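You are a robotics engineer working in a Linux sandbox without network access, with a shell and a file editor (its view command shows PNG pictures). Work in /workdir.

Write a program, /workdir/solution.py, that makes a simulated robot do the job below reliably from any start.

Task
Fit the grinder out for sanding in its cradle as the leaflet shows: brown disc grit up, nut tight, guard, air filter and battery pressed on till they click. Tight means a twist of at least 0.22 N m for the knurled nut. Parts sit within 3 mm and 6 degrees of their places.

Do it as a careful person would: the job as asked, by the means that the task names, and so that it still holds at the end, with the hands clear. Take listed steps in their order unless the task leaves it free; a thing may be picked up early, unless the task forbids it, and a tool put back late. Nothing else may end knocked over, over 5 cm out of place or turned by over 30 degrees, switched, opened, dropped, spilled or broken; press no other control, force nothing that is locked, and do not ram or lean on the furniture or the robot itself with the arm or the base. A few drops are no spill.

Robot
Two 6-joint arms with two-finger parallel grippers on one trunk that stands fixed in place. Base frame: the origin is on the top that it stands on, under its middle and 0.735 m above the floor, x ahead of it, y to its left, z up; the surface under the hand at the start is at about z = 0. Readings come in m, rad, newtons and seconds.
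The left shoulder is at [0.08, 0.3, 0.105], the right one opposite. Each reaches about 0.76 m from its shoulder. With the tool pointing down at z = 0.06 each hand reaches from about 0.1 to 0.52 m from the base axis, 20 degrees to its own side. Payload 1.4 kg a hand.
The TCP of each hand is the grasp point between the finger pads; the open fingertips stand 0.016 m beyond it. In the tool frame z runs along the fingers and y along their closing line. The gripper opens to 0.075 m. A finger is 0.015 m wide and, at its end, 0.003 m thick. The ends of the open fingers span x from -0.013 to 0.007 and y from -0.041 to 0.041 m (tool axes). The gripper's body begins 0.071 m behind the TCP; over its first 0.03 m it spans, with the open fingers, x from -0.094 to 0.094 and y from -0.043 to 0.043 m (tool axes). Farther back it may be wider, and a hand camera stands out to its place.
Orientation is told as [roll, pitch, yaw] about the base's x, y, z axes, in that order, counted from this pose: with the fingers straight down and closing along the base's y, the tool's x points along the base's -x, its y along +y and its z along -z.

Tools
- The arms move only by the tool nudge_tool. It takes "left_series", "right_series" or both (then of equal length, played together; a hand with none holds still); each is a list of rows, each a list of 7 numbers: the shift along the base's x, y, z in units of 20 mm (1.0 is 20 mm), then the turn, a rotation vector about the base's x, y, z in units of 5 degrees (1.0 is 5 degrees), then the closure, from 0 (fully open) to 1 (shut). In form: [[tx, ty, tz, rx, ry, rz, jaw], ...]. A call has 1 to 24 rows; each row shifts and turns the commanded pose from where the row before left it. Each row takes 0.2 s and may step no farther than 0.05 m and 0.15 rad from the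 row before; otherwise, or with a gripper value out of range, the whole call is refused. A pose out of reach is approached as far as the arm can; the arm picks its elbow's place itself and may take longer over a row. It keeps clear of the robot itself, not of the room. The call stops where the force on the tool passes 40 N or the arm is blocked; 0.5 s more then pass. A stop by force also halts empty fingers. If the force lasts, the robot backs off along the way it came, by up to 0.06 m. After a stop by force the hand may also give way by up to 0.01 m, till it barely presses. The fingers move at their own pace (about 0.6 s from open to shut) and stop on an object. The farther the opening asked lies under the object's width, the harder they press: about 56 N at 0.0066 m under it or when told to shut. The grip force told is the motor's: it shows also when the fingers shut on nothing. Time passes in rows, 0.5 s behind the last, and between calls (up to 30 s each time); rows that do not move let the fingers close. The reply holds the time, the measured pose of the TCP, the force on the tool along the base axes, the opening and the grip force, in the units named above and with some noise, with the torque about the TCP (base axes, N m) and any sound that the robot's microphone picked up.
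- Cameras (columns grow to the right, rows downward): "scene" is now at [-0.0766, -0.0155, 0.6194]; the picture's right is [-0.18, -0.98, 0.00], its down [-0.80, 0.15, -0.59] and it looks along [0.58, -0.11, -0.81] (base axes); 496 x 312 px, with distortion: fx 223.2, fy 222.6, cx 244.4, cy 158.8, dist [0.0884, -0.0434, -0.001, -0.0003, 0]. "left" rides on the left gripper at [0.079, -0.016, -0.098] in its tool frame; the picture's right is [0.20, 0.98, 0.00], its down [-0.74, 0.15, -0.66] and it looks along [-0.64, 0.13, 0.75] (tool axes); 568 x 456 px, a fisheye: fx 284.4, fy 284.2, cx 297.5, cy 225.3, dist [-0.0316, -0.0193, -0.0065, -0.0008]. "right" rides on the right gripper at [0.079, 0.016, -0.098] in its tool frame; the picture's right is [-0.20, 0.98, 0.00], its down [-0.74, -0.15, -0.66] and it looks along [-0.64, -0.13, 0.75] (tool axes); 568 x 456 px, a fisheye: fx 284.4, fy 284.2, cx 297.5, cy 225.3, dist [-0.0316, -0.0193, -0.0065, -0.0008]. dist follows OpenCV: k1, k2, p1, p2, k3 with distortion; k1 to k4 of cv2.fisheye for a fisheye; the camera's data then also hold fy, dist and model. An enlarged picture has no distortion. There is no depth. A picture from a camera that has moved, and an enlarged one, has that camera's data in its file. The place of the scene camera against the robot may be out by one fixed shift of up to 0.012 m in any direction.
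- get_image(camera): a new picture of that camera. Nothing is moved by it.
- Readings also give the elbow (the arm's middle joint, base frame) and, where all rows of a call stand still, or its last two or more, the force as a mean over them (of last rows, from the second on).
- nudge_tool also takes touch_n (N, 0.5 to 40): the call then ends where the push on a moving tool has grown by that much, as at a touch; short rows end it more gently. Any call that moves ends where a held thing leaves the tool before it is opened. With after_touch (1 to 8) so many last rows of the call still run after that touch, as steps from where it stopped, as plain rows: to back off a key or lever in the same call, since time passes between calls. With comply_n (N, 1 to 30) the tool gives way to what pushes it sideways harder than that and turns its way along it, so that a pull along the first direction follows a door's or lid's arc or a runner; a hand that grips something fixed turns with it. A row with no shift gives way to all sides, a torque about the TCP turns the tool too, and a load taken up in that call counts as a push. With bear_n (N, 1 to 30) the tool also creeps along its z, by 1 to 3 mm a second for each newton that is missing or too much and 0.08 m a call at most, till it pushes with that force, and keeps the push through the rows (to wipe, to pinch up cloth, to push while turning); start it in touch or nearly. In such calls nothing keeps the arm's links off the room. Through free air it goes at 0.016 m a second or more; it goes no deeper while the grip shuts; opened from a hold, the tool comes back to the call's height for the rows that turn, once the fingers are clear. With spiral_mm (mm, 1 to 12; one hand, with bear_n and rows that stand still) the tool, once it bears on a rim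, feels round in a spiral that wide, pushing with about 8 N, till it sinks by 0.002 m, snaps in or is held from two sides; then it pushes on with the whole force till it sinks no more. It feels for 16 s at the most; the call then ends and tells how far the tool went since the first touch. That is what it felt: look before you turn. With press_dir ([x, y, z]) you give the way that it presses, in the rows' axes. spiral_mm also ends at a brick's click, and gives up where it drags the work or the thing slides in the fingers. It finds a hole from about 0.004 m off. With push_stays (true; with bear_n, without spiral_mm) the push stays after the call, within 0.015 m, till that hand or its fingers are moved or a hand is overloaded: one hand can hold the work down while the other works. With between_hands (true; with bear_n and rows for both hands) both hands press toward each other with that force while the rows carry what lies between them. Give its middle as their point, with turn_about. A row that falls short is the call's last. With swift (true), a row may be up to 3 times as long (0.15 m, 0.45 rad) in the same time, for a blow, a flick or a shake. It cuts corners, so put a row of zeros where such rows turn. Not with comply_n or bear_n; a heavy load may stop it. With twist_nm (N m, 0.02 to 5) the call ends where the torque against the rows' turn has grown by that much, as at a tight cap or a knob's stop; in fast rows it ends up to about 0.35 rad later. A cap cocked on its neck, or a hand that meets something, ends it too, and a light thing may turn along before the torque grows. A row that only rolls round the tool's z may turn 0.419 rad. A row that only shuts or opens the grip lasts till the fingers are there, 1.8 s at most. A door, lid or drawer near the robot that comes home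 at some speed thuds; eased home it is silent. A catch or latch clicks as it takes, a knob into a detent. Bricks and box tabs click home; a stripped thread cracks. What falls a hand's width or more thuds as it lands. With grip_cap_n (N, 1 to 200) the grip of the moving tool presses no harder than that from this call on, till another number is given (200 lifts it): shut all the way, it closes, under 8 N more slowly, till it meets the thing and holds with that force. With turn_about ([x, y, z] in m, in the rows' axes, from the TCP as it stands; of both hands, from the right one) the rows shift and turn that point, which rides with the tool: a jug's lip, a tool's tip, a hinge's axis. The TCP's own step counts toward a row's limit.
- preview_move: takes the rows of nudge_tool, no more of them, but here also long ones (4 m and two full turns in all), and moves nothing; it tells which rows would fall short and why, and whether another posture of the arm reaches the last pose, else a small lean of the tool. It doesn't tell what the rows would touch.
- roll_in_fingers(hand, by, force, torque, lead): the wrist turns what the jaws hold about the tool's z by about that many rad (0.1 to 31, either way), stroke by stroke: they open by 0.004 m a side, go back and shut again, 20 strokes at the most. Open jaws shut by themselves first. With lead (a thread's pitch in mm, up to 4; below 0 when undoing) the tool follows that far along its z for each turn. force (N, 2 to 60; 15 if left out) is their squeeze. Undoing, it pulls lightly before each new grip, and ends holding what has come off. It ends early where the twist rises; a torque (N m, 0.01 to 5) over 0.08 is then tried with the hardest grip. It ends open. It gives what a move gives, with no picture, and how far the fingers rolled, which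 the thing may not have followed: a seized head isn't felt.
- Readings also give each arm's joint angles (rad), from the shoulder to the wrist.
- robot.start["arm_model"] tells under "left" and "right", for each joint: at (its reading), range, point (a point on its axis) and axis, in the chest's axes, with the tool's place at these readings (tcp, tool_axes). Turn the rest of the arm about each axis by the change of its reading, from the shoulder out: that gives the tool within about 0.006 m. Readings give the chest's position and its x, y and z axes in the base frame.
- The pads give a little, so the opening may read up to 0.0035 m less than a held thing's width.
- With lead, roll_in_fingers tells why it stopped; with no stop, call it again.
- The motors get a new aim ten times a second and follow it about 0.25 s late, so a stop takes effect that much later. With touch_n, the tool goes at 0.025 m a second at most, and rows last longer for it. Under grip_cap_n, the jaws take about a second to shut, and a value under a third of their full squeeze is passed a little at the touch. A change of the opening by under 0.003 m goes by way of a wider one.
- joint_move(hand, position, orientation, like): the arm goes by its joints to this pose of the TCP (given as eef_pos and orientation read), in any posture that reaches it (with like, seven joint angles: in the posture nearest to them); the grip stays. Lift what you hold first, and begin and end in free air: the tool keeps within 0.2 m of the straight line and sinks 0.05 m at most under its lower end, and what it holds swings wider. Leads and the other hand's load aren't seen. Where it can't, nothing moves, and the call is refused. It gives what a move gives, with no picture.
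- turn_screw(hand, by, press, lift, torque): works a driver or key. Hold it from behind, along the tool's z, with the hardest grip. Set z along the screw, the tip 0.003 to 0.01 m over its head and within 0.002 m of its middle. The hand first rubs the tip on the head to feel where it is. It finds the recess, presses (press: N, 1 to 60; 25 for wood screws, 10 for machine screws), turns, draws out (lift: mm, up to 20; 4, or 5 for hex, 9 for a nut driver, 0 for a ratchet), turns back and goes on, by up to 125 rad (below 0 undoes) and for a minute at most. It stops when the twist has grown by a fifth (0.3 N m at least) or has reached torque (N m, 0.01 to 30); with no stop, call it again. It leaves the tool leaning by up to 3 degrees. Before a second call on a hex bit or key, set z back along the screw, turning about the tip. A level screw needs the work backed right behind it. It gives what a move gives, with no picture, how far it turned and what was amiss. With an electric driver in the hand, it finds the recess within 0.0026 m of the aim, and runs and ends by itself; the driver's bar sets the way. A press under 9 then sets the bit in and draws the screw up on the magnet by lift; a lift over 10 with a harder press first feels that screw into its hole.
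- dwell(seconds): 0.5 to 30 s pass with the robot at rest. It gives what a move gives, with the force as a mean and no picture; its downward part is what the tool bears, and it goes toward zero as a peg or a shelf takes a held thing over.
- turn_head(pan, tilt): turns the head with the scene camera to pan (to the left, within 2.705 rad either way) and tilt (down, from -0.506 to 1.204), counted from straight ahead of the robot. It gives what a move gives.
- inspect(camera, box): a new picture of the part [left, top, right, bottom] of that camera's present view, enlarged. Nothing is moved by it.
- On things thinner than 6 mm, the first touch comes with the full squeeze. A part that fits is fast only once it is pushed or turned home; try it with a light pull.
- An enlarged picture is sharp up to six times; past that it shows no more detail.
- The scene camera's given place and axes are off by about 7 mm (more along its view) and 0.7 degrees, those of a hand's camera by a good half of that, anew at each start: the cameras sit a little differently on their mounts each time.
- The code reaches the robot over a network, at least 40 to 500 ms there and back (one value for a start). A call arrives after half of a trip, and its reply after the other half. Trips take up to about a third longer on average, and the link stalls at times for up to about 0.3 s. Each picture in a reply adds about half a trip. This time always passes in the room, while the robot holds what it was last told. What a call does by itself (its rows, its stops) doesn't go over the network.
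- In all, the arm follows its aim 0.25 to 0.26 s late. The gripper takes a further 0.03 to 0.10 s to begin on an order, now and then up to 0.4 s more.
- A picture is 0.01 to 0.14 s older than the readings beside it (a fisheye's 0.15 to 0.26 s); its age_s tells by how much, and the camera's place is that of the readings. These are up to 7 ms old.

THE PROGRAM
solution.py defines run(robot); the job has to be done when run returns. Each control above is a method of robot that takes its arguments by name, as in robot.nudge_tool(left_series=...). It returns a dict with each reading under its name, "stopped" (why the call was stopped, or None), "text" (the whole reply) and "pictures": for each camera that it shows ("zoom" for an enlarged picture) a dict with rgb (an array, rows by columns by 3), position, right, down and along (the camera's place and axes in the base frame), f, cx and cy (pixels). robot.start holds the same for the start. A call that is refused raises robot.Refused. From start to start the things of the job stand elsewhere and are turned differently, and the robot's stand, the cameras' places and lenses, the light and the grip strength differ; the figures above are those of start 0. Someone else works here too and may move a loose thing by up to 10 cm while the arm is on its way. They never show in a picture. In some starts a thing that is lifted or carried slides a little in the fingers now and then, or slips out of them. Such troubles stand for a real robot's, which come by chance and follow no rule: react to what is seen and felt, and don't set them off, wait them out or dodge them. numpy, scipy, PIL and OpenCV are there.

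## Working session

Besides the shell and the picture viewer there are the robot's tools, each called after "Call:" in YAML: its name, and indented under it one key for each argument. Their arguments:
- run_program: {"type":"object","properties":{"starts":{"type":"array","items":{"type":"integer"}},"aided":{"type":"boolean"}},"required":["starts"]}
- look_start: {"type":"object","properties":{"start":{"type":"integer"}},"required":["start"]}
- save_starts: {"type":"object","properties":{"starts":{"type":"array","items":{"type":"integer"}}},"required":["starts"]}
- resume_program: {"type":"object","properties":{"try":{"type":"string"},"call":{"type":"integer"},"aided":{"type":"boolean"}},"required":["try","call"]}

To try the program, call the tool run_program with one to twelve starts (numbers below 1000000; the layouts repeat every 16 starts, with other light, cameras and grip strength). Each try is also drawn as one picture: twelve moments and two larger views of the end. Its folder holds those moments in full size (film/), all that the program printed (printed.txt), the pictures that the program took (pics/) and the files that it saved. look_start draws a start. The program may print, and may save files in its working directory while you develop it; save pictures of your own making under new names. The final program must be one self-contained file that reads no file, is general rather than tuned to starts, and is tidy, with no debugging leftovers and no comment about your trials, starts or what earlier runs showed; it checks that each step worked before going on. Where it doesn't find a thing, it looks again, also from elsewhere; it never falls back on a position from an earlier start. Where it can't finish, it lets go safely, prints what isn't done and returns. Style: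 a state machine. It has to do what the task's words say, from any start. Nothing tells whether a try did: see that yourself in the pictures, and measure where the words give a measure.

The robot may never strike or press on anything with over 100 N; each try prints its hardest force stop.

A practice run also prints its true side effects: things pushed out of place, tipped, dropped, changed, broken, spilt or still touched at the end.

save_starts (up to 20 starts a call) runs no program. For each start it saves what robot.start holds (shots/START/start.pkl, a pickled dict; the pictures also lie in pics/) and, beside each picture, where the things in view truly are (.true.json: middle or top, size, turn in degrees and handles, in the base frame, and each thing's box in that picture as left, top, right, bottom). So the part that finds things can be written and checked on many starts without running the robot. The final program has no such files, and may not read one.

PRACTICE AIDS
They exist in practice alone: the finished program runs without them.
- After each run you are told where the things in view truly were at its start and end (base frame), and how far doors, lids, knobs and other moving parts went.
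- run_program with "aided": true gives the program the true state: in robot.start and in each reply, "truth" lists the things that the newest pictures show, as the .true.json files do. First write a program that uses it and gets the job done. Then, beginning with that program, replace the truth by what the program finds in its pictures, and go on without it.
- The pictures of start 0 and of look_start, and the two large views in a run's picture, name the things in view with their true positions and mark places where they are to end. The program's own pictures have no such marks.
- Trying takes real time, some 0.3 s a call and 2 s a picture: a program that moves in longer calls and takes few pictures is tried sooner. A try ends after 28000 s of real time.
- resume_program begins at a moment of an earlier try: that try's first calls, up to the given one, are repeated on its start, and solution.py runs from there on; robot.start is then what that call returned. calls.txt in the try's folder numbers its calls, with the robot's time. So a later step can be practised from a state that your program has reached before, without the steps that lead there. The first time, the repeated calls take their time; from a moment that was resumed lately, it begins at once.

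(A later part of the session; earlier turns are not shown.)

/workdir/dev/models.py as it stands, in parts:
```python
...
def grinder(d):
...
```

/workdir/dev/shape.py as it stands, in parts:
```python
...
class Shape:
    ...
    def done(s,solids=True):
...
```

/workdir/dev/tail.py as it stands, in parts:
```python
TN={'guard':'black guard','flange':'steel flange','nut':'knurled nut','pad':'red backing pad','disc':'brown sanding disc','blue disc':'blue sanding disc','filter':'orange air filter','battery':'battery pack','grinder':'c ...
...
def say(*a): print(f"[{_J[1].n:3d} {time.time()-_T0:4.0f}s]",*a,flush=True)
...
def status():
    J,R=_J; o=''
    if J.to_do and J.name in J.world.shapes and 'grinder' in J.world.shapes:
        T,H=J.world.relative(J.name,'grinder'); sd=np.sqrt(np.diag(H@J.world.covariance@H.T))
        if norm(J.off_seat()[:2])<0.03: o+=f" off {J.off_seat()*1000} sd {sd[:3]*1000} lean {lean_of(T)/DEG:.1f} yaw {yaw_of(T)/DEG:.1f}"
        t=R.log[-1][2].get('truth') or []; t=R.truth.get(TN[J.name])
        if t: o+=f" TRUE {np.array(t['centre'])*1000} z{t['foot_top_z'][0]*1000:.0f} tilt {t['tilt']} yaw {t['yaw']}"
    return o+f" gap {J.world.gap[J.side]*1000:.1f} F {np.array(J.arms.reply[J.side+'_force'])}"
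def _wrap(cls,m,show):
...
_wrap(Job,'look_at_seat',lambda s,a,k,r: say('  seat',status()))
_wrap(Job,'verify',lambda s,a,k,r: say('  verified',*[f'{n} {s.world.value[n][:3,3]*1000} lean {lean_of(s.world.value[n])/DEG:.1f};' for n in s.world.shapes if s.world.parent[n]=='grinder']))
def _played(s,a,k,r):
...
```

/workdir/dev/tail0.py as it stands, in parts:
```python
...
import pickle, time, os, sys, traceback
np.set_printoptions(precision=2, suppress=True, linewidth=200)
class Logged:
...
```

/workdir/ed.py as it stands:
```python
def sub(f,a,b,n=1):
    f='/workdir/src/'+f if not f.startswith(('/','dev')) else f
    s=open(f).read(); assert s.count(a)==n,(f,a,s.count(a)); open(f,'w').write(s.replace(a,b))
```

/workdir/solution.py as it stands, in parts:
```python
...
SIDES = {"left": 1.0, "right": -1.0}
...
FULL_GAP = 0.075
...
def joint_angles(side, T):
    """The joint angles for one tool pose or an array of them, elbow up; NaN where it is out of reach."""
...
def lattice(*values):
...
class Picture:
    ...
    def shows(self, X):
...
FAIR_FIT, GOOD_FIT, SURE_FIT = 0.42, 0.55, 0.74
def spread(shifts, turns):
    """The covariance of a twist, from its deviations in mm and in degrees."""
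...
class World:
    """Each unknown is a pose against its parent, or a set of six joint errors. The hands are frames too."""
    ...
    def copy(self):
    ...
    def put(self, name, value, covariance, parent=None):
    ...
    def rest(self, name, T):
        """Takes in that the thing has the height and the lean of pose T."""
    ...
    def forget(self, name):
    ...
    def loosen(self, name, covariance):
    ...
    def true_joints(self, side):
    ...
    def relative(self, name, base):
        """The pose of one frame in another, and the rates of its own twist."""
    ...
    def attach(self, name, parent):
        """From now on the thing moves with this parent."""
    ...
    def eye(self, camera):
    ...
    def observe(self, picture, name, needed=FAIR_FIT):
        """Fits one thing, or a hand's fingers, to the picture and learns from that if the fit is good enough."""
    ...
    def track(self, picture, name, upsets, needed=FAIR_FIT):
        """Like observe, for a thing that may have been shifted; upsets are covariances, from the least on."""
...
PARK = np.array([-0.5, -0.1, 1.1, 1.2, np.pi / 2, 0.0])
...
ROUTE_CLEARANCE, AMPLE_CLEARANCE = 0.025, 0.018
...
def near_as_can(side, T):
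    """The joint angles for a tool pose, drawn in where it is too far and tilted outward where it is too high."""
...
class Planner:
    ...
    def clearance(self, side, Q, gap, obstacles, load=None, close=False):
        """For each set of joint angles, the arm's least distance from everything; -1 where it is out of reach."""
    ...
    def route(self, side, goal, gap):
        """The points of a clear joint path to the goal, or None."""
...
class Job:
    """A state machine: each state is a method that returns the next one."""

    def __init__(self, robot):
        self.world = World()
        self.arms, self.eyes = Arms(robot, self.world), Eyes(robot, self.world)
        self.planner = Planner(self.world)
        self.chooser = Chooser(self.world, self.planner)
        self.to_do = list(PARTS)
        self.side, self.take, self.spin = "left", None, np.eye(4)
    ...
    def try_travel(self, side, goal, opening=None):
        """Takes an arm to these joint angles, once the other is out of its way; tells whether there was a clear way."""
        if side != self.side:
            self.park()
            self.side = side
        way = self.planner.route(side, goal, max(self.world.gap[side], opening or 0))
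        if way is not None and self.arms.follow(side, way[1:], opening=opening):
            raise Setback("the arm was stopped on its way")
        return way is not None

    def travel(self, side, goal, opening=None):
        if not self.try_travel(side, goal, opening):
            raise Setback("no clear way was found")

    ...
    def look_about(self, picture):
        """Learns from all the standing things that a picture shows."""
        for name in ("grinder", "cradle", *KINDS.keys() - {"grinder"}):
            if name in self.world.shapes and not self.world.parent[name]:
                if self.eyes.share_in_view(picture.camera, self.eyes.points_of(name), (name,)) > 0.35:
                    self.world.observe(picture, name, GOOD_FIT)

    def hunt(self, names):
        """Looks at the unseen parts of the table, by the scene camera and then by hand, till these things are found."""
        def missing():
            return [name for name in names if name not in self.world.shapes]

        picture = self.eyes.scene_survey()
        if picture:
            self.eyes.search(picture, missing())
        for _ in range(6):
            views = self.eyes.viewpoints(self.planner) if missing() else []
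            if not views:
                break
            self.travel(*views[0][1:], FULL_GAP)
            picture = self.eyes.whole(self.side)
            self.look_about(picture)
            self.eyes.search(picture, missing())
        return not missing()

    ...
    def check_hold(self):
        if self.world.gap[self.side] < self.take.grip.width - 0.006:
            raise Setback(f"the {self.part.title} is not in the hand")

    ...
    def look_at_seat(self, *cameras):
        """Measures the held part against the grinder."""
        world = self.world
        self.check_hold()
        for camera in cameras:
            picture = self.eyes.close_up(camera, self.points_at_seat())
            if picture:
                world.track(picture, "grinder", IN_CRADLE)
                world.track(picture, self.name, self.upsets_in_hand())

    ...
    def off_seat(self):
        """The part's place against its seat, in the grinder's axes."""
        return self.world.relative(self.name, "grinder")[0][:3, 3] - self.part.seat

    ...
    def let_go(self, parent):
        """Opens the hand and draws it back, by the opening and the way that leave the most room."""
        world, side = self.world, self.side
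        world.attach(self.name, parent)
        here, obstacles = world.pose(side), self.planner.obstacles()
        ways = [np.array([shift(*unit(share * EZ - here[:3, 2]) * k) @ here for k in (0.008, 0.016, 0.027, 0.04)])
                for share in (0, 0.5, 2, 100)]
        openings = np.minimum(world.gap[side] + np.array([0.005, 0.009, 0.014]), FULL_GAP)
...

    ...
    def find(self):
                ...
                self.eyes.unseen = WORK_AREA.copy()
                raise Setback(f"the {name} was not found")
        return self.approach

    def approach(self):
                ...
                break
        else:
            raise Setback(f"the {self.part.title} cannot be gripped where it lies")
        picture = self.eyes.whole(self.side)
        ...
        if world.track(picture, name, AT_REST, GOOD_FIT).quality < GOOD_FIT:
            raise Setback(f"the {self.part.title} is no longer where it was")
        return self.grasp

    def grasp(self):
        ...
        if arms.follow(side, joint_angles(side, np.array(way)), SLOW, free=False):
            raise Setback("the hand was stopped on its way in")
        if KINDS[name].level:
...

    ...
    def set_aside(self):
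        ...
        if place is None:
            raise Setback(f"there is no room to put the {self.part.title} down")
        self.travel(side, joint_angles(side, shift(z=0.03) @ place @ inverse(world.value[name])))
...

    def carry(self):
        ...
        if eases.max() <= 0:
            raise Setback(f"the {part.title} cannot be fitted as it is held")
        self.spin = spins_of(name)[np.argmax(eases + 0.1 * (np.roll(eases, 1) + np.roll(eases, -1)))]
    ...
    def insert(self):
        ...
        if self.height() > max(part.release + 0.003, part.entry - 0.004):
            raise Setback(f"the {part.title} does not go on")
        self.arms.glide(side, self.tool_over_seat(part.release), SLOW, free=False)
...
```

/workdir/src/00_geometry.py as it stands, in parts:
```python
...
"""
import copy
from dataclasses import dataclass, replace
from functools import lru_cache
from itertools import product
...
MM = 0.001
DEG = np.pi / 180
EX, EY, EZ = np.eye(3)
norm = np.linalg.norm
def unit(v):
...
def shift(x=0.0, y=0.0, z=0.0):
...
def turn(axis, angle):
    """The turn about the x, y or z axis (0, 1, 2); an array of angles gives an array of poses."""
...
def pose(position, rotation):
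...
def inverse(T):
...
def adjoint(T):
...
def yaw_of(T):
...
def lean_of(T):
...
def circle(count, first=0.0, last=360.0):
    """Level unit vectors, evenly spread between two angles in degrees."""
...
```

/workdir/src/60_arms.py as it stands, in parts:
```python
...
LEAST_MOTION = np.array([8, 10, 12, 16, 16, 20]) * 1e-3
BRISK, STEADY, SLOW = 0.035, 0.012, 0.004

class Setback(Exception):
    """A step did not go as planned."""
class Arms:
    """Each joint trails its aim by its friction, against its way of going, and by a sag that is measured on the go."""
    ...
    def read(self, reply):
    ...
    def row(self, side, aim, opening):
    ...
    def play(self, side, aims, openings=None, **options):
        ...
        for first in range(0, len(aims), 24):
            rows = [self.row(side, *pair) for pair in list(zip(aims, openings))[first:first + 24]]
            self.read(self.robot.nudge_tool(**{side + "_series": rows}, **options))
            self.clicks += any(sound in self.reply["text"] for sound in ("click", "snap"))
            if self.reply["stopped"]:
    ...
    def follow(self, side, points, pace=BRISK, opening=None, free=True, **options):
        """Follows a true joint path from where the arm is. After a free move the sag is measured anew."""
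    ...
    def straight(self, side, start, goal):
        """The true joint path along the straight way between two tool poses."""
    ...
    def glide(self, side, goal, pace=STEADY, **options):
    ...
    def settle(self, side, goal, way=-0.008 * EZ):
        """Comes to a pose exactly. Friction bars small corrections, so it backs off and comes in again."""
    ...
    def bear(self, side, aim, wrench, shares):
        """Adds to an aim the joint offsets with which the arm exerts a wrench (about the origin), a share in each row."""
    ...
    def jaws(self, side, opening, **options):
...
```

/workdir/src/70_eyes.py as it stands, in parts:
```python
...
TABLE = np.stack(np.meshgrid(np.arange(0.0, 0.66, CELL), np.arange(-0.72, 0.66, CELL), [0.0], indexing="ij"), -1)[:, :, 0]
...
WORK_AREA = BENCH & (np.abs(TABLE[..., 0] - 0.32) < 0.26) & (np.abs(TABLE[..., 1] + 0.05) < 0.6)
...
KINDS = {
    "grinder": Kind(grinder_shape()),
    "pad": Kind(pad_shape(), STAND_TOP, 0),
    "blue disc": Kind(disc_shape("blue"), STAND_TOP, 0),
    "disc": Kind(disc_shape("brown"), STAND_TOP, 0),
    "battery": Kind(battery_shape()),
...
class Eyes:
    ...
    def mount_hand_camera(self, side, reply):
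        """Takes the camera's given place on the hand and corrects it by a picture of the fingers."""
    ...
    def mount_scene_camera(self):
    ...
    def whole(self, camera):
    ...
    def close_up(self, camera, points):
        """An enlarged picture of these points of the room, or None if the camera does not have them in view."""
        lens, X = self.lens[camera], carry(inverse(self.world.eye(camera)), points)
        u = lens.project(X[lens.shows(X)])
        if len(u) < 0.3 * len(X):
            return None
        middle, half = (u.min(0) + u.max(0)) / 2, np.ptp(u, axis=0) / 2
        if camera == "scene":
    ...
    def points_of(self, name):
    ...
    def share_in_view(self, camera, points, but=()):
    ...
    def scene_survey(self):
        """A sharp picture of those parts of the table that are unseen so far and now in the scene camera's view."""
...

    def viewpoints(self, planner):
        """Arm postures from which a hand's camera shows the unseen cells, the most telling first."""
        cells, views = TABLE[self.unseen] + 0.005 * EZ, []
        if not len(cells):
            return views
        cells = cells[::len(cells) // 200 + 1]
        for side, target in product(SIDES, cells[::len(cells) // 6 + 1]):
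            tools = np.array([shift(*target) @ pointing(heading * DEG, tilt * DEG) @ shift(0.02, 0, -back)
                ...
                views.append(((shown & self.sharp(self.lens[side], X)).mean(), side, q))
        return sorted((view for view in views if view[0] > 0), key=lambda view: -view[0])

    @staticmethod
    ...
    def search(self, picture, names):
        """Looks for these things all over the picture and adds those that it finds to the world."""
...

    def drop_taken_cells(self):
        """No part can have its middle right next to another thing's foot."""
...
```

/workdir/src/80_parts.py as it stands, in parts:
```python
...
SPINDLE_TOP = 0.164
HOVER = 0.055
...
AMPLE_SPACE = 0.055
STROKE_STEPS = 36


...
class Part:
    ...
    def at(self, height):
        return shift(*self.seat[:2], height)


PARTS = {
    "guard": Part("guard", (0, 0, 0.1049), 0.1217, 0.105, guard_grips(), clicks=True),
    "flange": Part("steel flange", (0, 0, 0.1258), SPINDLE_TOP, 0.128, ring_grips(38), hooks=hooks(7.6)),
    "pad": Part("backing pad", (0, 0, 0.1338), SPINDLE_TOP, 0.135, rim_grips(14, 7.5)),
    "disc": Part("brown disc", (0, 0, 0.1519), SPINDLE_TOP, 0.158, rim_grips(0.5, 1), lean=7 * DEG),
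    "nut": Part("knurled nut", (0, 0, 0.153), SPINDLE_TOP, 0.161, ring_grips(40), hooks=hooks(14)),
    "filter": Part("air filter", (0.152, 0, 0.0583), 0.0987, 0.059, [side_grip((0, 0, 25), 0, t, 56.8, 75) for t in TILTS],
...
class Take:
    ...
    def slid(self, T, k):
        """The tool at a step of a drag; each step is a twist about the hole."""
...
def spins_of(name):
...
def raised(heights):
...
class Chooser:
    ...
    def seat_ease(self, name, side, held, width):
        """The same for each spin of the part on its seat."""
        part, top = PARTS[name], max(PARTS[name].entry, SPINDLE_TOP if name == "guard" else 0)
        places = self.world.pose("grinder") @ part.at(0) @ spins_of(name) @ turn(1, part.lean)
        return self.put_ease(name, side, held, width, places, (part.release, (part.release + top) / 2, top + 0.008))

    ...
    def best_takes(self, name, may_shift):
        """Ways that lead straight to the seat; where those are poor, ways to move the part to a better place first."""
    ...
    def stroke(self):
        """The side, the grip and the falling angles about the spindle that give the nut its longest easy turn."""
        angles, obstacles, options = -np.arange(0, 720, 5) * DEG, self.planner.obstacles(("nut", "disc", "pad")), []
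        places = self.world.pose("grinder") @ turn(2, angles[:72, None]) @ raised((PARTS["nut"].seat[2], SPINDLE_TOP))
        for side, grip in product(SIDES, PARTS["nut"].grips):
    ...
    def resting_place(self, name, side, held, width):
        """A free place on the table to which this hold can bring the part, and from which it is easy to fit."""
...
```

```bash
cd /workdir && cat > src/90_job.py <<'E'
# ---------------------------------------------------------------------------------------------------------------------
# The job
# ---------------------------------------------------------------------------------------------------------------------

# How far a thing may have been shifted since it was last seen, from the least on.
AT_REST = (spread((0.1, 0.1, 0.01), (0.01, 0.01, 0.1)), spread((6, 6, 0.1), (0.1, 0.1, 6)))
IN_CRADLE = (spread(0.05, 0.03), spread((3, 1, 0.7), (1.5, 0.3, 0.5)))
IN_FINGERS = (spread((0.1, 0.03, 0.1), (0.05, 0.2, 0.05)), spread((4, 0.5, 4), (2, 8, 2)))
ON_SEAT = (spread((0.5, 0.5, 2), 1.5), spread((2, 2, 7), 5))

MOST_SETBACKS, MOST_SHIFTS = 8, 5
MOST_PUSH = 20
LIGHT_GRIP, FULL_GRIP = 12, 200
MOST_NUT_TURNS = 8
SEATED_TWIST, TIGHT_TWIST = 0.12, 0.45


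class Job:
    """A state machine: each state is a method that returns the next one."""

    def __init__(self, robot):
        self.world = World()
        self.arms, self.eyes = Arms(robot, self.world), Eyes(robot, self.world)
        self.planner = Planner(self.world)
        self.chooser = Chooser(self.world, self.planner)
        self.to_do = list(PARTS)
        self.side, self.take, self.spin = "left", None, np.eye(4)
        self.shifts = self.setbacks = self.attempts = 0
        self.stroke, self.twists = None, []

    def run(self):
        state = self.survey
        while state:
            try:
                state = state()
            except Setback as setback:
                state = self.recover(setback)

    def recover(self, setback):
        print(f"Setback: {setback}.")
        self.setbacks += 1
        return self.take_stock if self.setbacks <= MOST_SETBACKS else self.give_up

    @property
    def name(self):
        return self.to_do[0]

    @property
    def part(self):
        return PARTS[self.name]

    @property
    def holder(self):
        """What the part moves with: a hand, the grinder, or nothing."""
        return self.world.parent[self.name] if self.name in self.world.shapes else None

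    # Getting about and looking

    def try_travel(self, side, goal, opening=None):
        """Takes an arm to these joint angles, once the other is out of its way; tells whether there was a clear way."""
        if side != self.side:
            self.park()
            self.side = side
        way = self.planner.route(side, goal, max(self.world.gap[side], opening or 0))
        if way is not None and self.arms.follow(side, way[1:], opening=opening):
            raise Setback("the arm was stopped on its way")
        return way is not None

    def travel(self, side, goal, opening=None):
        if not self.try_travel(side, goal, opening):
            raise Setback("no clear way was found")

    def park(self):
        if np.abs(self.world.true_joints(self.side) - PARK).max() > 0.15:
            self.travel(self.side, PARK)

    def draw_back(self, wider=(0,)):
        """Opens the hand and draws it back, by the opening and the way that leave the most room."""
        world, side = self.world, self.side
        here, obstacles = world.pose(side), self.planner.obstacles()
        ways = [np.array([near_as_can(side, shift(*unit(share * EZ - here[:3, 2]) * k) @ here) for k in (0.008, 0.016, 0.027, 0.04)])
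                for share in (0, 0.5, 2, 100)]
        way, opening = max(product(ways, np.minimum(world.gap[side] + np.array(wider), FULL_GAP)), key=lambda pair: (
            self.planner.clearance(side, *pair, obstacles, close=True).clip(max=AMPLE_CLEARANCE).mean()))
        if any(wider):
            self.arms.jaws(side, opening)
        self.arms.follow(side, way, SLOW, free=False)

    def let_go(self):
        self.draw_back((0.005, 0.009, 0.014))

    def look_from_near(self, points):
        """Brings a hand's camera to where it shows the most of these points; tells whether there is such a place."""
        return any(self.try_travel(side, joints, FULL_GAP) for side, joints in self.eyes.viewpoints(self.planner, points)[:6])

    def look_about(self, picture):
        """Learns from all the standing things that a picture shows."""
        for name in ("grinder", "cradle", *list(KINDS)[1:]):
            if name in self.world.shapes and not self.world.parent[name]:
                if self.eyes.share_in_view(picture.camera, self.eyes.points_of(name), (name,)) > 0.35:
                    self.world.observe(picture, name, GOOD_FIT)

    def hunt(self, names):
        """Looks at the unseen parts of the table, by the scene camera and then by hand, till these things are found."""
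        def missing():
            return [name for name in names if name not in self.world.shapes]

        self.park()
        picture = self.eyes.scene_survey()
        if picture:
            self.eyes.search(picture, missing())
        for _ in range(5):
            if missing() and self.look_from_near(TABLE[self.eyes.unseen] + 0.005 * EZ):
                picture = self.eyes.whole(self.side)
                self.look_about(picture)
                self.eyes.search(picture, missing())
        return not missing()

    def look_at_rest(self, picture, needed):
        if self.world.track(picture, self.name, AT_REST, needed).quality < needed:
            self.eyes.lose(self.name)
            raise Setback(f"the {self.part.title} is no longer where it was")

    # The part in the hand

    def is_gripped(self):
        width = self.take.grip.width
        return self.world.gap[self.side] > max(width - 0.006, 0.6 * width - 0.001)

    def is_seen_in_hand(self, picture):
        rates = adjoint(inverse(self.world.value[self.name]))
        return self.world.track(picture, self.name, [rates @ upset @ rates.T for upset in IN_FINGERS]).quality >= FAIR_FIT

    def is_held(self):
        return self.is_gripped() and self.is_seen_in_hand(self.eyes.close_up(self.side, self.eyes.points_of(self.name)))

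    def check_hold(self):
        if not self.is_held():
            raise Setback(f"the {self.part.title} is not in the hand")

    def points_at_seat(self):
        around = np.array(lattice((-0.03, 0.03), (-0.03, 0.03), (0.09, 0.13)))
        return np.vstack([self.eyes.points_of(self.name), carry(self.world.pose("grinder") @ self.part.at(0), around)])

    def look_at_seat(self, *cameras):
        """Measures the held part against the grinder."""
        seen = False
        for camera in cameras if self.is_gripped() else ():
            picture = self.eyes.close_up(camera, self.points_at_seat())
            self.world.track(picture, "grinder", IN_CRADLE)
            seen |= self.is_seen_in_hand(picture)
        if not seen:
            raise Setback(f"the {self.part.title} is not in the hand")

    def tool_over_seat(self, height):
        place = self.world.pose("grinder") @ self.part.at(height) @ self.spin @ turn(1, self.part.lean)
        return place @ inverse(self.world.value[self.name])

    def on_grinder(self):
        return self.world.relative(self.name, "grinder")[0]

    def off_seat(self):
        """The part's place against its seat, in the grinder's axes."""
        return self.on_grinder()[:3, 3] - self.part.seat

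    def height(self):
        return self.on_grinder()[2, 3]

    def lower(self, height, enough):
        """Lowers the part to a height, and circles there till it has got under enough; tells whether it has."""
        for radius in (0, 0.002, 0.0035):
            goal = self.tool_over_seat(height)
            circling = [shift(*radius * way) @ goal for way in (*circle(12), 0 * EZ) if radius]
            way = [*self.arms.straight(self.side, self.world.pose(self.side), goal), *(joint_angles(self.side, T) for T in circling)]
            self.arms.follow(self.side, way, SLOW, free=False)
            self.look_at_seat(self.side, "scene")
            if self.height() < enough:
                return True
        return False

    def is_on_seat(self, camera, height):
        """Looks whether the part that was let go lies level at this height of its seat."""
        world, name = self.world, self.name
        world.put(name, self.part.at(height) @ self.spin, spread(0.3, 0.5), "grinder")
        picture = self.eyes.close_up(camera, self.points_at_seat())
        world.track(picture, "grinder", IN_CRADLE)
        if world.track(picture, name, ON_SEAT).quality < FAIR_FIT:
            return None
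        off = inverse(self.part.at(height) @ self.spin) @ self.on_grinder()
        return norm(off[:3, 3]) < 0.003 and lean_of(off) < 6 * DEG

    def check_seat(self, height):
        self.park()
        sits = self.is_on_seat("scene", height)
        if not sits and self.look_from_near(self.eyes.points_of(self.name)):
            sits = self.is_on_seat(self.side, height)
        if sits is None:
            self.eyes.lose(self.name)
        if not sits:
            raise Setback(f"the {self.part.title} does not sit in its place")

    # The nut on the spindle

    def tools_at_nut(self, above=0.0):
        return self.world.pose("grinder") @ shift(z=NUT_GRIP_HEIGHT + above) @ self.stroke

    def pinch_nut(self, force):
        self.arms.jaws(self.side, 0.0, grip_cap_n=force)
        if not self.is_gripped():
            raise Setback("the nut is not between the fingers")

    def turn_nut(self, tools, pace):
        """Turns the hand through these poses; gives the twist about the spindle that it then feels."""
        if self.arms.follow(self.side, joint_angles(self.side, tools), pace, free=False):
            raise Setback("the hand was stopped at the nut")
        lever = self.world.pose(self.side)[:3, 3] - self.world.pose("nut")[:3, 3]
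        return self.arms.reply[self.side + "_wrist_torque"][2] + np.cross(lever, self.arms.reply[self.side + "_force"])[2]

    def swing_back(self):
        self.arms.jaws(self.side, self.take.grip.opening)
        self.arms.follow(self.side, joint_angles(self.side, self.tools_at_nut(0.001)[::-1]), SWINGING)

    # The states

    def survey(self):
        for side in SIDES:
            self.eyes.mount_hand_camera(side, self.arms.reply)
        for side in SIDES:
            self.arms.follow(side, [np.r_[self.world.joints[side][0], PARK[1:]], PARK])
        self.eyes.mount_scene_camera()
        self.hunt(KINDS)
        return self.find

    def find(self):
        for name in ("grinder", self.name):
            if name not in self.world.shapes and not self.hunt([name]):
                self.eyes.unseen = WORK_AREA.copy()
                raise Setback(f"the {name} was not found")
        return self.approach

    def approach(self):
        world, name = self.world, self.name
        takes = self.chooser.best_takes(name, self.shifts < 2 and not KINDS[name].level)
        for take in [take for take in takes if take.direct or self.shifts < MOST_SHIFTS][:12]:
            if self.try_travel(take.side, joint_angles(take.side, take.tool(world.pose(name), HOVER)), take.grip.opening):
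                self.take = take
                break
        else:
            self.eyes.lose(name)
            raise Setback(f"the {self.part.title} cannot be gripped where it lies")
        picture = self.eyes.whole(self.side)
        self.look_about(picture)
        self.look_at_rest(picture, GOOD_FIT)
        return self.close_in

    def close_in(self):
        world, name, side, take = self.world, self.name, self.side, self.take
        self.arms.glide(side, take.tool(world.pose(name), 0.028))
        self.look_at_rest(self.eyes.close_up(side, self.eyes.points_of(name)), FAIR_FIT)
        way = [take.tool(world.pose(name), back) for back in (0.022, 0.015, 0.008, 0 if KINDS[name].level else -0.003)]
        if self.arms.follow(side, joint_angles(side, np.array(way)), SLOW, free=False):
            raise Setback("the hand was stopped on its way in")
        return self.grasp if take.slide is None else self.drag

    def drag(self):
        world, name, take = self.world, self.name, self.take
        self.shifts += 1
        way = np.array([shift(z=-0.003) @ take.slid(world.pose(name), k) for k in range(1, len(take.slide))])
        self.arms.follow(self.side, joint_angles(self.side, way), SLOW, free=False)
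        world.value[name] = shift(*take.slide[-1, :3]) @ world.value[name]
        world.loosen(name, spread((4, 4, 0), 0))
        self.arms.glide(self.side, shift(z=0.01) @ world.pose(self.side), SLOW, free=False)
        self.draw_back()
        return self.approach

    def grasp(self):
        world, arms, name, side, held = self.world, self.arms, self.name, self.side, self.take.grip.held
        if KINDS[name].level:
            arms.jaws(side, 0.0, grip_cap_n=10)
            arms.glide(side, shift(z=0.03) @ world.pose(side), SLOW, free=False)
        arms.jaws(side, 0.0, grip_cap_n=FULL_GRIP)
        world.put(name, inverse(held), adjoint(held) @ spread((3, 0.7, 3), (1.5, 4, 1.5)) @ adjoint(held).T, side)
        if not self.is_gripped():
            raise Setback(f"the fingers missed the {self.part.title}")
        self.attempts = 0
        return self.lift

    def lift(self):
        world, side = self.world, self.side
        here = world.pose(side)
        ways = [np.array([near_as_can(side, shift(*way * k) @ here) for k in (0.02, 0.035, HOVER)]) for way in (EZ, -here[:3, 2])]
        obstacles, load = self.planner.obstacles(), self.planner.load(side)
        way = max(ways, key=lambda Q: min(0.01, self.planner.clearance(side, Q, world.gap[side], obstacles, load).min()))
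        self.arms.follow(side, way, STEADY)
        self.check_hold()
        return self.carry if self.take.direct else self.set_aside

    def set_aside(self):
        world, name, side = self.world, self.name, self.side
        self.shifts += 1
        place = self.chooser.resting_place(name, side, inverse(world.value[name]), world.gap[side])
        if place is None:
            raise Setback(f"there is no room to put the {self.part.title} down")
        self.travel(side, joint_angles(side, shift(z=0.03) @ place @ inverse(world.value[name])))
        self.check_hold()
        self.arms.glide(side, shift(z=-0.003) @ place @ inverse(world.value[name]), SLOW, free=False)
        world.attach(name, None)
        self.let_go()
        world.loosen(name, spread(2, 2))
        world.rest(name, place)
        self.arms.follow(side, [near_as_can(side, shift(z=0.02) @ world.pose(side))], STEADY)
        return self.approach if self.setbacks <= MOST_SETBACKS else self.give_up

    def carry(self):
        world, name, side, part = self.world, self.name, self.side, self.part
        self.attempts += 1
        eases = self.chooser.seat_ease(name, side, inverse(world.value[name]), world.gap[side])
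        if (eases.max() <= 0 or self.attempts > 3) and not KINDS[name].level:
            return self.set_aside
        if eases.max() <= 0:
            raise Setback(f"the {part.title} cannot be fitted as it is held")
        self.spin = spins_of(name)[np.argmax(eases + 0.1 * (np.roll(eases, 1) + np.roll(eases, -1)))]
        self.travel(side, near_as_can(side, self.tool_over_seat(part.clear + 0.025)))
        self.look_at_seat("scene", side)
        return self.align

    def align(self):
        side, height = self.side, self.part.entry + 0.004
        self.arms.clicks = 0
        self.arms.glide(side, self.tool_over_seat(height + 0.009), SLOW)
        self.look_at_seat(side, "scene")
        for _ in range(4):
            self.arms.settle(side, self.tool_over_seat(height))
            if norm(self.off_seat()[:2]) < 0.8 * MM:
                break
        self.look_at_seat(side)
        return self.insert

    def insert(self):
        part = self.part
        if not self.lower(max(part.entry - 0.01, part.release - 0.002), part.entry - 0.0033):
            if self.height() > part.entry - 0.0005 or norm(self.off_seat()[:2]) > 0.0015:
                raise Setback(f"the {part.title} does not go on")
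        if self.height() > part.release + 0.003 and not self.lower(part.release, part.release + 0.006):
            raise Setback(f"the {part.title} jams")
        return self.press if part.clicks and not self.arms.clicks else self.release

    def press(self):
        """Pushes ever harder till the part clicks. If none is heard, a light pull tells whether it is fast."""
        arms, side = self.arms, self.side
        aim, force = arms.aim[side], 0
        point = (self.world.pose(side)[:3, 3] + 2 * self.world.pose(self.name)[:3, 3]) / 3
        push = -np.r_[EZ, np.cross(point, EZ)]
        while not arms.clicks and force < MOST_PUSH:
            arms.bear(side, aim, push, force + np.array([1, 2, 3, 3]))
            force += 3
        arms.bear(side, aim, push, np.linspace(force, 0, 5))
        if not arms.clicks:
            arms.glide(side, shift(z=0.02) @ self.world.pose(side), SLOW, free=False)
            self.look_at_seat(side, "scene")
            if self.off_seat()[2] > 0.002:
                raise Setback(f"the {self.part.title} did not click")
            arms.glide(side, self.world.pose(side), SLOW, free=False)
        return self.release

    def release(self):
        self.world.attach(self.name, "grinder")
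        self.let_go()
        return self.reach_nut if self.name == "nut" else self.verify

    def reach_nut(self):
        world = self.world
        side, grip, angles = self.chooser.stroke()
        self.take, self.stroke, self.twists = replace(self.take, side=side, grip=grip), turn(2, angles) @ grip.tool, []
        self.travel(side, near_as_can(side, self.tools_at_nut(0.03)[0]), grip.opening)
        for above in (0.03, 0.012):
            self.arms.follow(side, [near_as_can(side, self.tools_at_nut(above)[0])], SLOW)
            if self.is_on_seat(side, min(self.height(), self.part.release)) is None:
                self.eyes.lose("nut")
                raise Setback("the nut is not on the spindle")
            world.observe(self.eyes.close_up(side, self.eyes.points_of("disc")), "disc")
        self.arms.settle(side, self.tools_at_nut()[0])
        return self.screw

    def screw(self):
        """One stroke, with a grip so light that it slips once the nut is seated."""
        self.pinch_nut(LIGHT_GRIP + 3 * self.setbacks)
        self.twists.append(self.turn_nut(self.tools_at_nut(), SWINGING))
        self.swing_back()
        turns = len(self.twists) * (len(self.stroke) - 1) * STROKE_STEP / 360
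        if turns > MOST_NUT_TURNS + 1:
            raise Setback("the nut does not run down")
        return self.tighten if turns > MOST_NUT_TURNS or self.twists[-1] > np.median(self.twists) + SEATED_TWIST else self.screw

    def tighten(self):
        """With the full grip, step by step, till the twist has grown well past what is asked."""
        self.pinch_nut(FULL_GRIP)
        for step, tool in enumerate(self.tools_at_nut()[1:]):
            twist = self.turn_nut(tool[None], SLOW) - np.median(self.twists)
            if twist > TIGHT_TWIST:
                self.let_go()
                return self.verify
            if step > 3 and twist < SEATED_TWIST:
                break
        self.arms.jaws(self.side, self.take.grip.opening)
        self.arms.follow(self.side, joint_angles(self.side, self.tools_at_nut()[step::-1]), SWINGING)
        return self.screw

    def verify(self):
        self.check_seat(self.part.seat[2])
        self.to_do.pop(0)
        self.shifts = self.setbacks = 0
        return self.find if self.to_do else self.finish

    def take_stock(self):
        """After a setback: finds out whether the hand still has the part, and gets it clear."""
        world, side = self.world, self.side
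        if self.holder == side and self.is_held():
            rise = self.part.clear + 0.02 - self.height() if norm(self.off_seat()[:2]) < 0.02 else 0.02
            self.arms.follow(side, [near_as_can(side, shift(z=z) @ world.pose(side)) for z in np.linspace(0, max(rise, 0.01), 6)[1:]], STEADY)
            return self.carry if self.take.direct else self.set_aside
        if self.holder == side:
            self.eyes.lose(self.name)
        if self.planner.clearance(side, world.true_joints(side)[None], world.gap[side], self.planner.obstacles()) < ROUTE_CLEARANCE:
            self.let_go()
        return self.reach_nut if self.name == "nut" and self.holder == "grinder" else self.find

    def finish(self):
        self.park()
        print("The grinder is fitted out for sanding.")

    def give_up(self):
        """Puts down what the hand holds, draws the arm back and tells what is left."""
        if self.holder in SIDES and self.setbacks == MOST_SETBACKS + 1 and self.is_gripped():
            self.setbacks += 1
            return self.set_aside
        with suppress(Setback):
            if self.holder not in SIDES:
                self.let_go()
            self.park()
        print("Not done: " + ", ".join(PARTS[name].title for name in self.to_do) + ".")


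def run(robot):
    Job(robot).run()
E
python3 - <<'E'
from ed import sub
sub('00_geometry.py','import copy\n','import copy\nfrom contextlib import suppress\n')
sub('60_arms.py','BRISK, STEADY, SLOW = 0.035, 0.012, 0.004','SWINGING, BRISK, STEADY, SLOW = 0.045, 0.035, 0.012, 0.004')
sub('60_arms.py','''            rows = [self.row(side, *pair) for pair in list(zip(aims, openings))[first:first + 24]]
            self.read(self.robot.nudge_tool(**{side + "_series": rows}, **options))
''','''            before, rows = self.aim[side], [self.row(side, *pair) for pair in list(zip(aims, openings))[first:first + 24]]
            try:
                self.read(self.robot.nudge_tool(**{side + "_series": rows}, **options))
            except self.robot.Refused as refusal:
                self.aim[side] = before
                raise Setback(f"a move was refused ({refusal})") from refusal
''')
sub('80_parts.py','STROKE_STEPS = 36\n','NUT_GRIP_HEIGHT = 0.1595\nSTROKE_STEP, STROKE_STEPS = 5, 36\n')
sub('80_parts.py','-np.arange(0, 720, 5) * DEG','-np.arange(0, 720, STROKE_STEP) * DEG')
sub('80_parts.py','''turn(2, angles[:72, None]) @ raised((PARTS["nut"].seat[2], SPINDLE_TOP))''','''turn(2, angles[:len(angles) // 2, None]) @ raised((NUT_GRIP_HEIGHT, SPINDLE_TOP))''')
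sub('80_parts.py','''        return shift(*self.seat[:2], height)
''','''        return shift(*self.seat[:2], height)

    @property
    def clear(self):
        """The height from which on it can move sideways."""
        return self.entry if self.seat[0] else SPINDLE_TOP
''')
sub('80_parts.py','''        part, top = PARTS[name], max(PARTS[name].entry, SPINDLE_TOP if name == "guard" else 0)
''','''        part = PARTS[name]
''')
sub('80_parts.py','(part.release, (part.release + top) / 2, top + 0.008))','(part.release, (part.release + part.clear) / 2, part.clear + 0.008))')
sub('80_parts.py','(0, 0, 0.153), SPINDLE_TOP, 0.161,','(0, 0, 0.153), 0.1665, 0.161,')
sub('70_eyes.py','''        """An enlarged picture of these points of the room, or None if the camera does not have them in view."""''','''        """A picture of these points of the room, enlarged where that can be done."""''')
sub('70_eyes.py','''        if len(u) < 0.3 * len(X):
            return None
''','''        if len(u) < 0.3 * len(X):
            return self.whole(camera)
''')
sub('70_eyes.py','''    def viewpoints(self, planner):
        """Arm postures from which a hand's camera shows the unseen cells, the most telling first."""
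        cells, views = TABLE[self.unseen] + 0.005 * EZ, []
        if not len(cells):
            return views
        cells = cells[::len(cells) // 200 + 1]
''','''    def viewpoints(self, planner, points):
        """Sides and arm postures from which a hand's camera shows these points, the most telling first."""
        cells, views = points[::len(points) // 200 + 1], []
''')
sub('70_eyes.py','''        return sorted((view for view in views if view[0] > 0), key=lambda view: -view[0])
''','''        return [(side, q) for share, side, q in sorted(views, key=lambda view: -view[0]) if share > 0]
''')
sub('70_eyes.py','''    def drop_taken_cells(self):''','''    def lose(self, name):
        """The thing is not where it was thought to be: its surroundings count as unseen again."""
        self.unseen = WORK_AREA & (norm((TABLE - self.world.pose(name)[:3, 3])[..., :2], axis=2) < 0.13)
        self.world.forget(name)

    def drop_taken_cells(self):''')
E
sed -i "s/say('  verified',\*\[f'{n} {s.world.value\[n\]\[:3,3\]\*1000} lean {lean_of(s.world.value\[n\])\/DEG:.1f};' for n in s.world.shapes if s.world.parent\[n\]=='grinder'\])/say('  verified')/" dev/tail.py
cat >> dev/tail.py <<'E'
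_wrap(Job,'is_on_seat',lambda s,a,k,r: say('  on_seat',a,r,status()))
_wrap(Job,'turn_nut',lambda s,a,k,r: say(f"  twist {r:.2f} raw {s.arms.reply[s.side+'_wrist_torque'][2]:.2f} hand",(inverse(s.world.pose('grinder'))@s.world.pose(s.side)@inverse(s.take.grip.tool))[:3,3]*1000,status()))
_wrap(Job,'close_in',lambda s,a,k,r: say('  take',s.side,'direct' if s.take.direct else 'shift',f'{s.take.score:.2f} miss',(inverse(s.take.tool(s.world.pose(s.name)))@s.world.pose(s.side))[:3,3]*1000))
E
python3 - <<'E'
s=open('/workdir/dev/tail.py').read()
s=s.replace("""        if norm(J.off_seat()[:2])<0.03: o+=f" off {J.off_seat()*1000} sd {sd[:3]*1000} lean {lean_of(T)/DEG:.1f} yaw {yaw_of(T)/DEG:.1f}"
        t=R.log[-1][2].get('truth') or []; t=R.truth.get(TN[J.name])
""","""        if norm(J.off_seat()[:2])<0.03: o+=f" off {J.off_seat()*1000} sd {sd[:3]*1000} lean {lean_of(T)/DEG:.1f} yaw {yaw_of(T)/DEG:.1f}"
    if J.to_do:
        t=R.truth.get(TN[J.name])
""").replace("precision=2","precision=1")
open('/workdir/dev/tail.py','w').write(s)
E
sed -i 's/precision=2/precision=1/' dev/tail0.py; ./go.py; python3 -m pyflakes solution.py 2>/dev/null | head
```

```text
(no output)
```

Call:
run_program:
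  starts: [7]
  aided: true

```text
start 7: the program ran to its end; ended at 784 s after 329 calls; force stops 0; side effects: none; picture: runs/024_start7/film.png
truly, at the start (base frame, m): steel flange middle [0.346, 0.186, 0.004], turned -5.0 degrees; red backing pad middle [0.28, 0.24, 0.069], turned -90.0 degrees; brown sanding disc middle [0.42, 0.24, 0.061], turned -90.0 degrees; black guard middle [0.256, -0.306, 0.027], turned 89.0 degrees; knurled nut middle [0.492, -0.063, 0.007], turned 174.0 degrees; orange air filter middle [0.261, -0.116, 0.022], turned -46.0 degrees; battery pack middle [0.393, -0.411, 0.05], turned 170.0 degrees; blue sanding disc middle [0.36, 0.37, 0.061], turned -90.0 degrees; cordless grinder middle [0.411, -0.006, 0.096], turned -90.0 degrees; torch middle [0.67, 0.44, 0.022], turned -102.0 degrees; lid middle [0.67, -0.47, 0.153], turned -80.0 degrees; penetrating oil can middle [0.67, -0.47, 0.081], turned -80.0 degrees; leaflet middle [0.647, -0.002, 0.133], turned -90.0 degrees
truly, at the end (base frame, m): steel flange middle [0.36, 0.09, 0.13], turned -44.0 degrees; red backing pad middle [0.36, 0.091, 0.143], turned -130.0 degrees; brown sanding disc middle [0.436, 0.217, 0.042], turned -30.0 degrees; black guard middle [0.36, 0.079, 0.132], turned -90.0 degrees; knurled nut middle [0.492, -0.063, 0.007], turned 174.0 degrees; orange air filter middle [0.261, -0.116, 0.022], turned -46.0 degrees; battery pack middle [0.393, -0.411, 0.05], turned 170.0 degrees; blue sanding disc middle [0.36, 0.37, 0.061], turned -90.0 degrees; lid middle [0.67, -0.47, 0.153], turned -80.0 degrees; penetrating oil can middle [0.67, -0.47, 0.081], turned -80.0 degrees
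-0.5 -0.  -1. ] [-0.1  0.1 -0. ]
[283  971s] SETBACK the disc was not found
Setback: the disc was not found.
[283  971s] == take_stock ['disc'] right  TRUE [436. 217.  42.] z-9 tilt 56 yaw -30.0 gap 74.9 F [ 2.2 -0.9  3.3]
[283  971s] == find ['disc'] right  TRUE [436. 217.  42.] z-9 tilt 56 yaw -30.0 gap 74.9 F [ 2.2 -0.9  3.3]
[295  999s]     observe left grinder q0.53 n330 d [0. 0. 0.] [0. 0. 0.]
[295  999s]     observe left cradle q0.47 n424 d [0. 0. 0.] [0. 0. 0.]
[295  999s]     observe left blue disc q0.84 n55 d [-4.1 -5.3 -1.4] [-0.6  0.5 -0.6]
[295  999s]     observe left battery q0.71 n156 d [ 0.1 -1.3 -7.7] [-0.6 -0.   0. ]
[295  999s]     observe left filter q0.73 n144 d [-0.1  0.1  0.1] [ 0.   0.  -0.1]
[297 1006s]     observe left cradle q0.69 n378 d [4.  4.4 3.2] [ 0.4 -0.6  0.4]
[297 1007s]     observe left blue disc q0.85 n75 d [-0.6 -1.2  0.1] [0.1 0.1 0.1]
[297 1007s]     observe left battery q0.65 n89 d [-0.2 -0.1 -2.8] [-0.2 -0.   0.1]
[297 1007s]     observe left filter q0.70 n81 d [0.2 0.2 0.5] [ 0.   0.  -0.1]
[300 1016s]     observe right battery q0.78 n176 d [ 4.3 -1.5 -0.9] [-0.  -0.6  0.7]
[302 1025s]     observe right grinder q0.71 n287 d [-1.3  3.2 -1. ] [ 0.4  0.1 -0.1]
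[302 1025s]     observe right battery q0.79 n138 d [ 2.3  0.4 -1.6] [-0.1 -0.3 -0.3]
[302 1025s]     observe right filter q0.82 n31 d [-0.2 -0.  -0. ] [ 0.  -0.   0.1]
[302 1025s]     observe right nut q0.67 n125 d [0.1 0.4 0. ] [0.  0.1 0.8]
[302 1025s] SETBACK the disc was not found
Setback: the disc was not found.
[302 1025s] == take_stock ['disc'] right  TRUE [436. 217.  42.] z-9 tilt 56 yaw -30.0 gap 74.9 F [ 0.  -0.2  2. ]
[305 1030s] == find ['disc'] right  TRUE [436. 217.  42.] z-9 tilt 56 yaw -30.0 gap 74.9 F [5.1 2.9 3.5]
[314 1047s]     observe right battery q0.74 n211 d [ 2.8  1.7 -0.6] [ 0.1 -0.4 -0.3]
[317 1059s]     observe left blue disc q0.86 n104 d [-3.5 -0.  -2.1] [-0.1  0.8  0. ]
[323 1086s]     observe left grinder q0.63 n97 d [ 2.7 -2.3  2.4] [-0.5 -0.4  0.1]
[323 1086s]     observe left cradle q0.64 n380 d [-1.4  1.5 -0.4] [ 0.6  0.3 -0.4]
[323 1086s]     observe left filter q0.71 n142 d [ 0.7  0.3 -0.8] [-0.2  0.  -0.2]
[325 1096s]     observe left blue disc q0.83 n104 d [-1.8  3.  -2.4] [0.3 0.5 0.3]
[325 1096s] SETBACK the disc was not found
Setback: the disc was not found.
[325 1096s] == give_up ['disc'] left  TRUE [436. 217.  42.] z-9 tilt 56 yaw -30.0 gap 74.9 F [1.  2.8 2.6]
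Not done: brown disc, knurled nut, air filter, battery.
```

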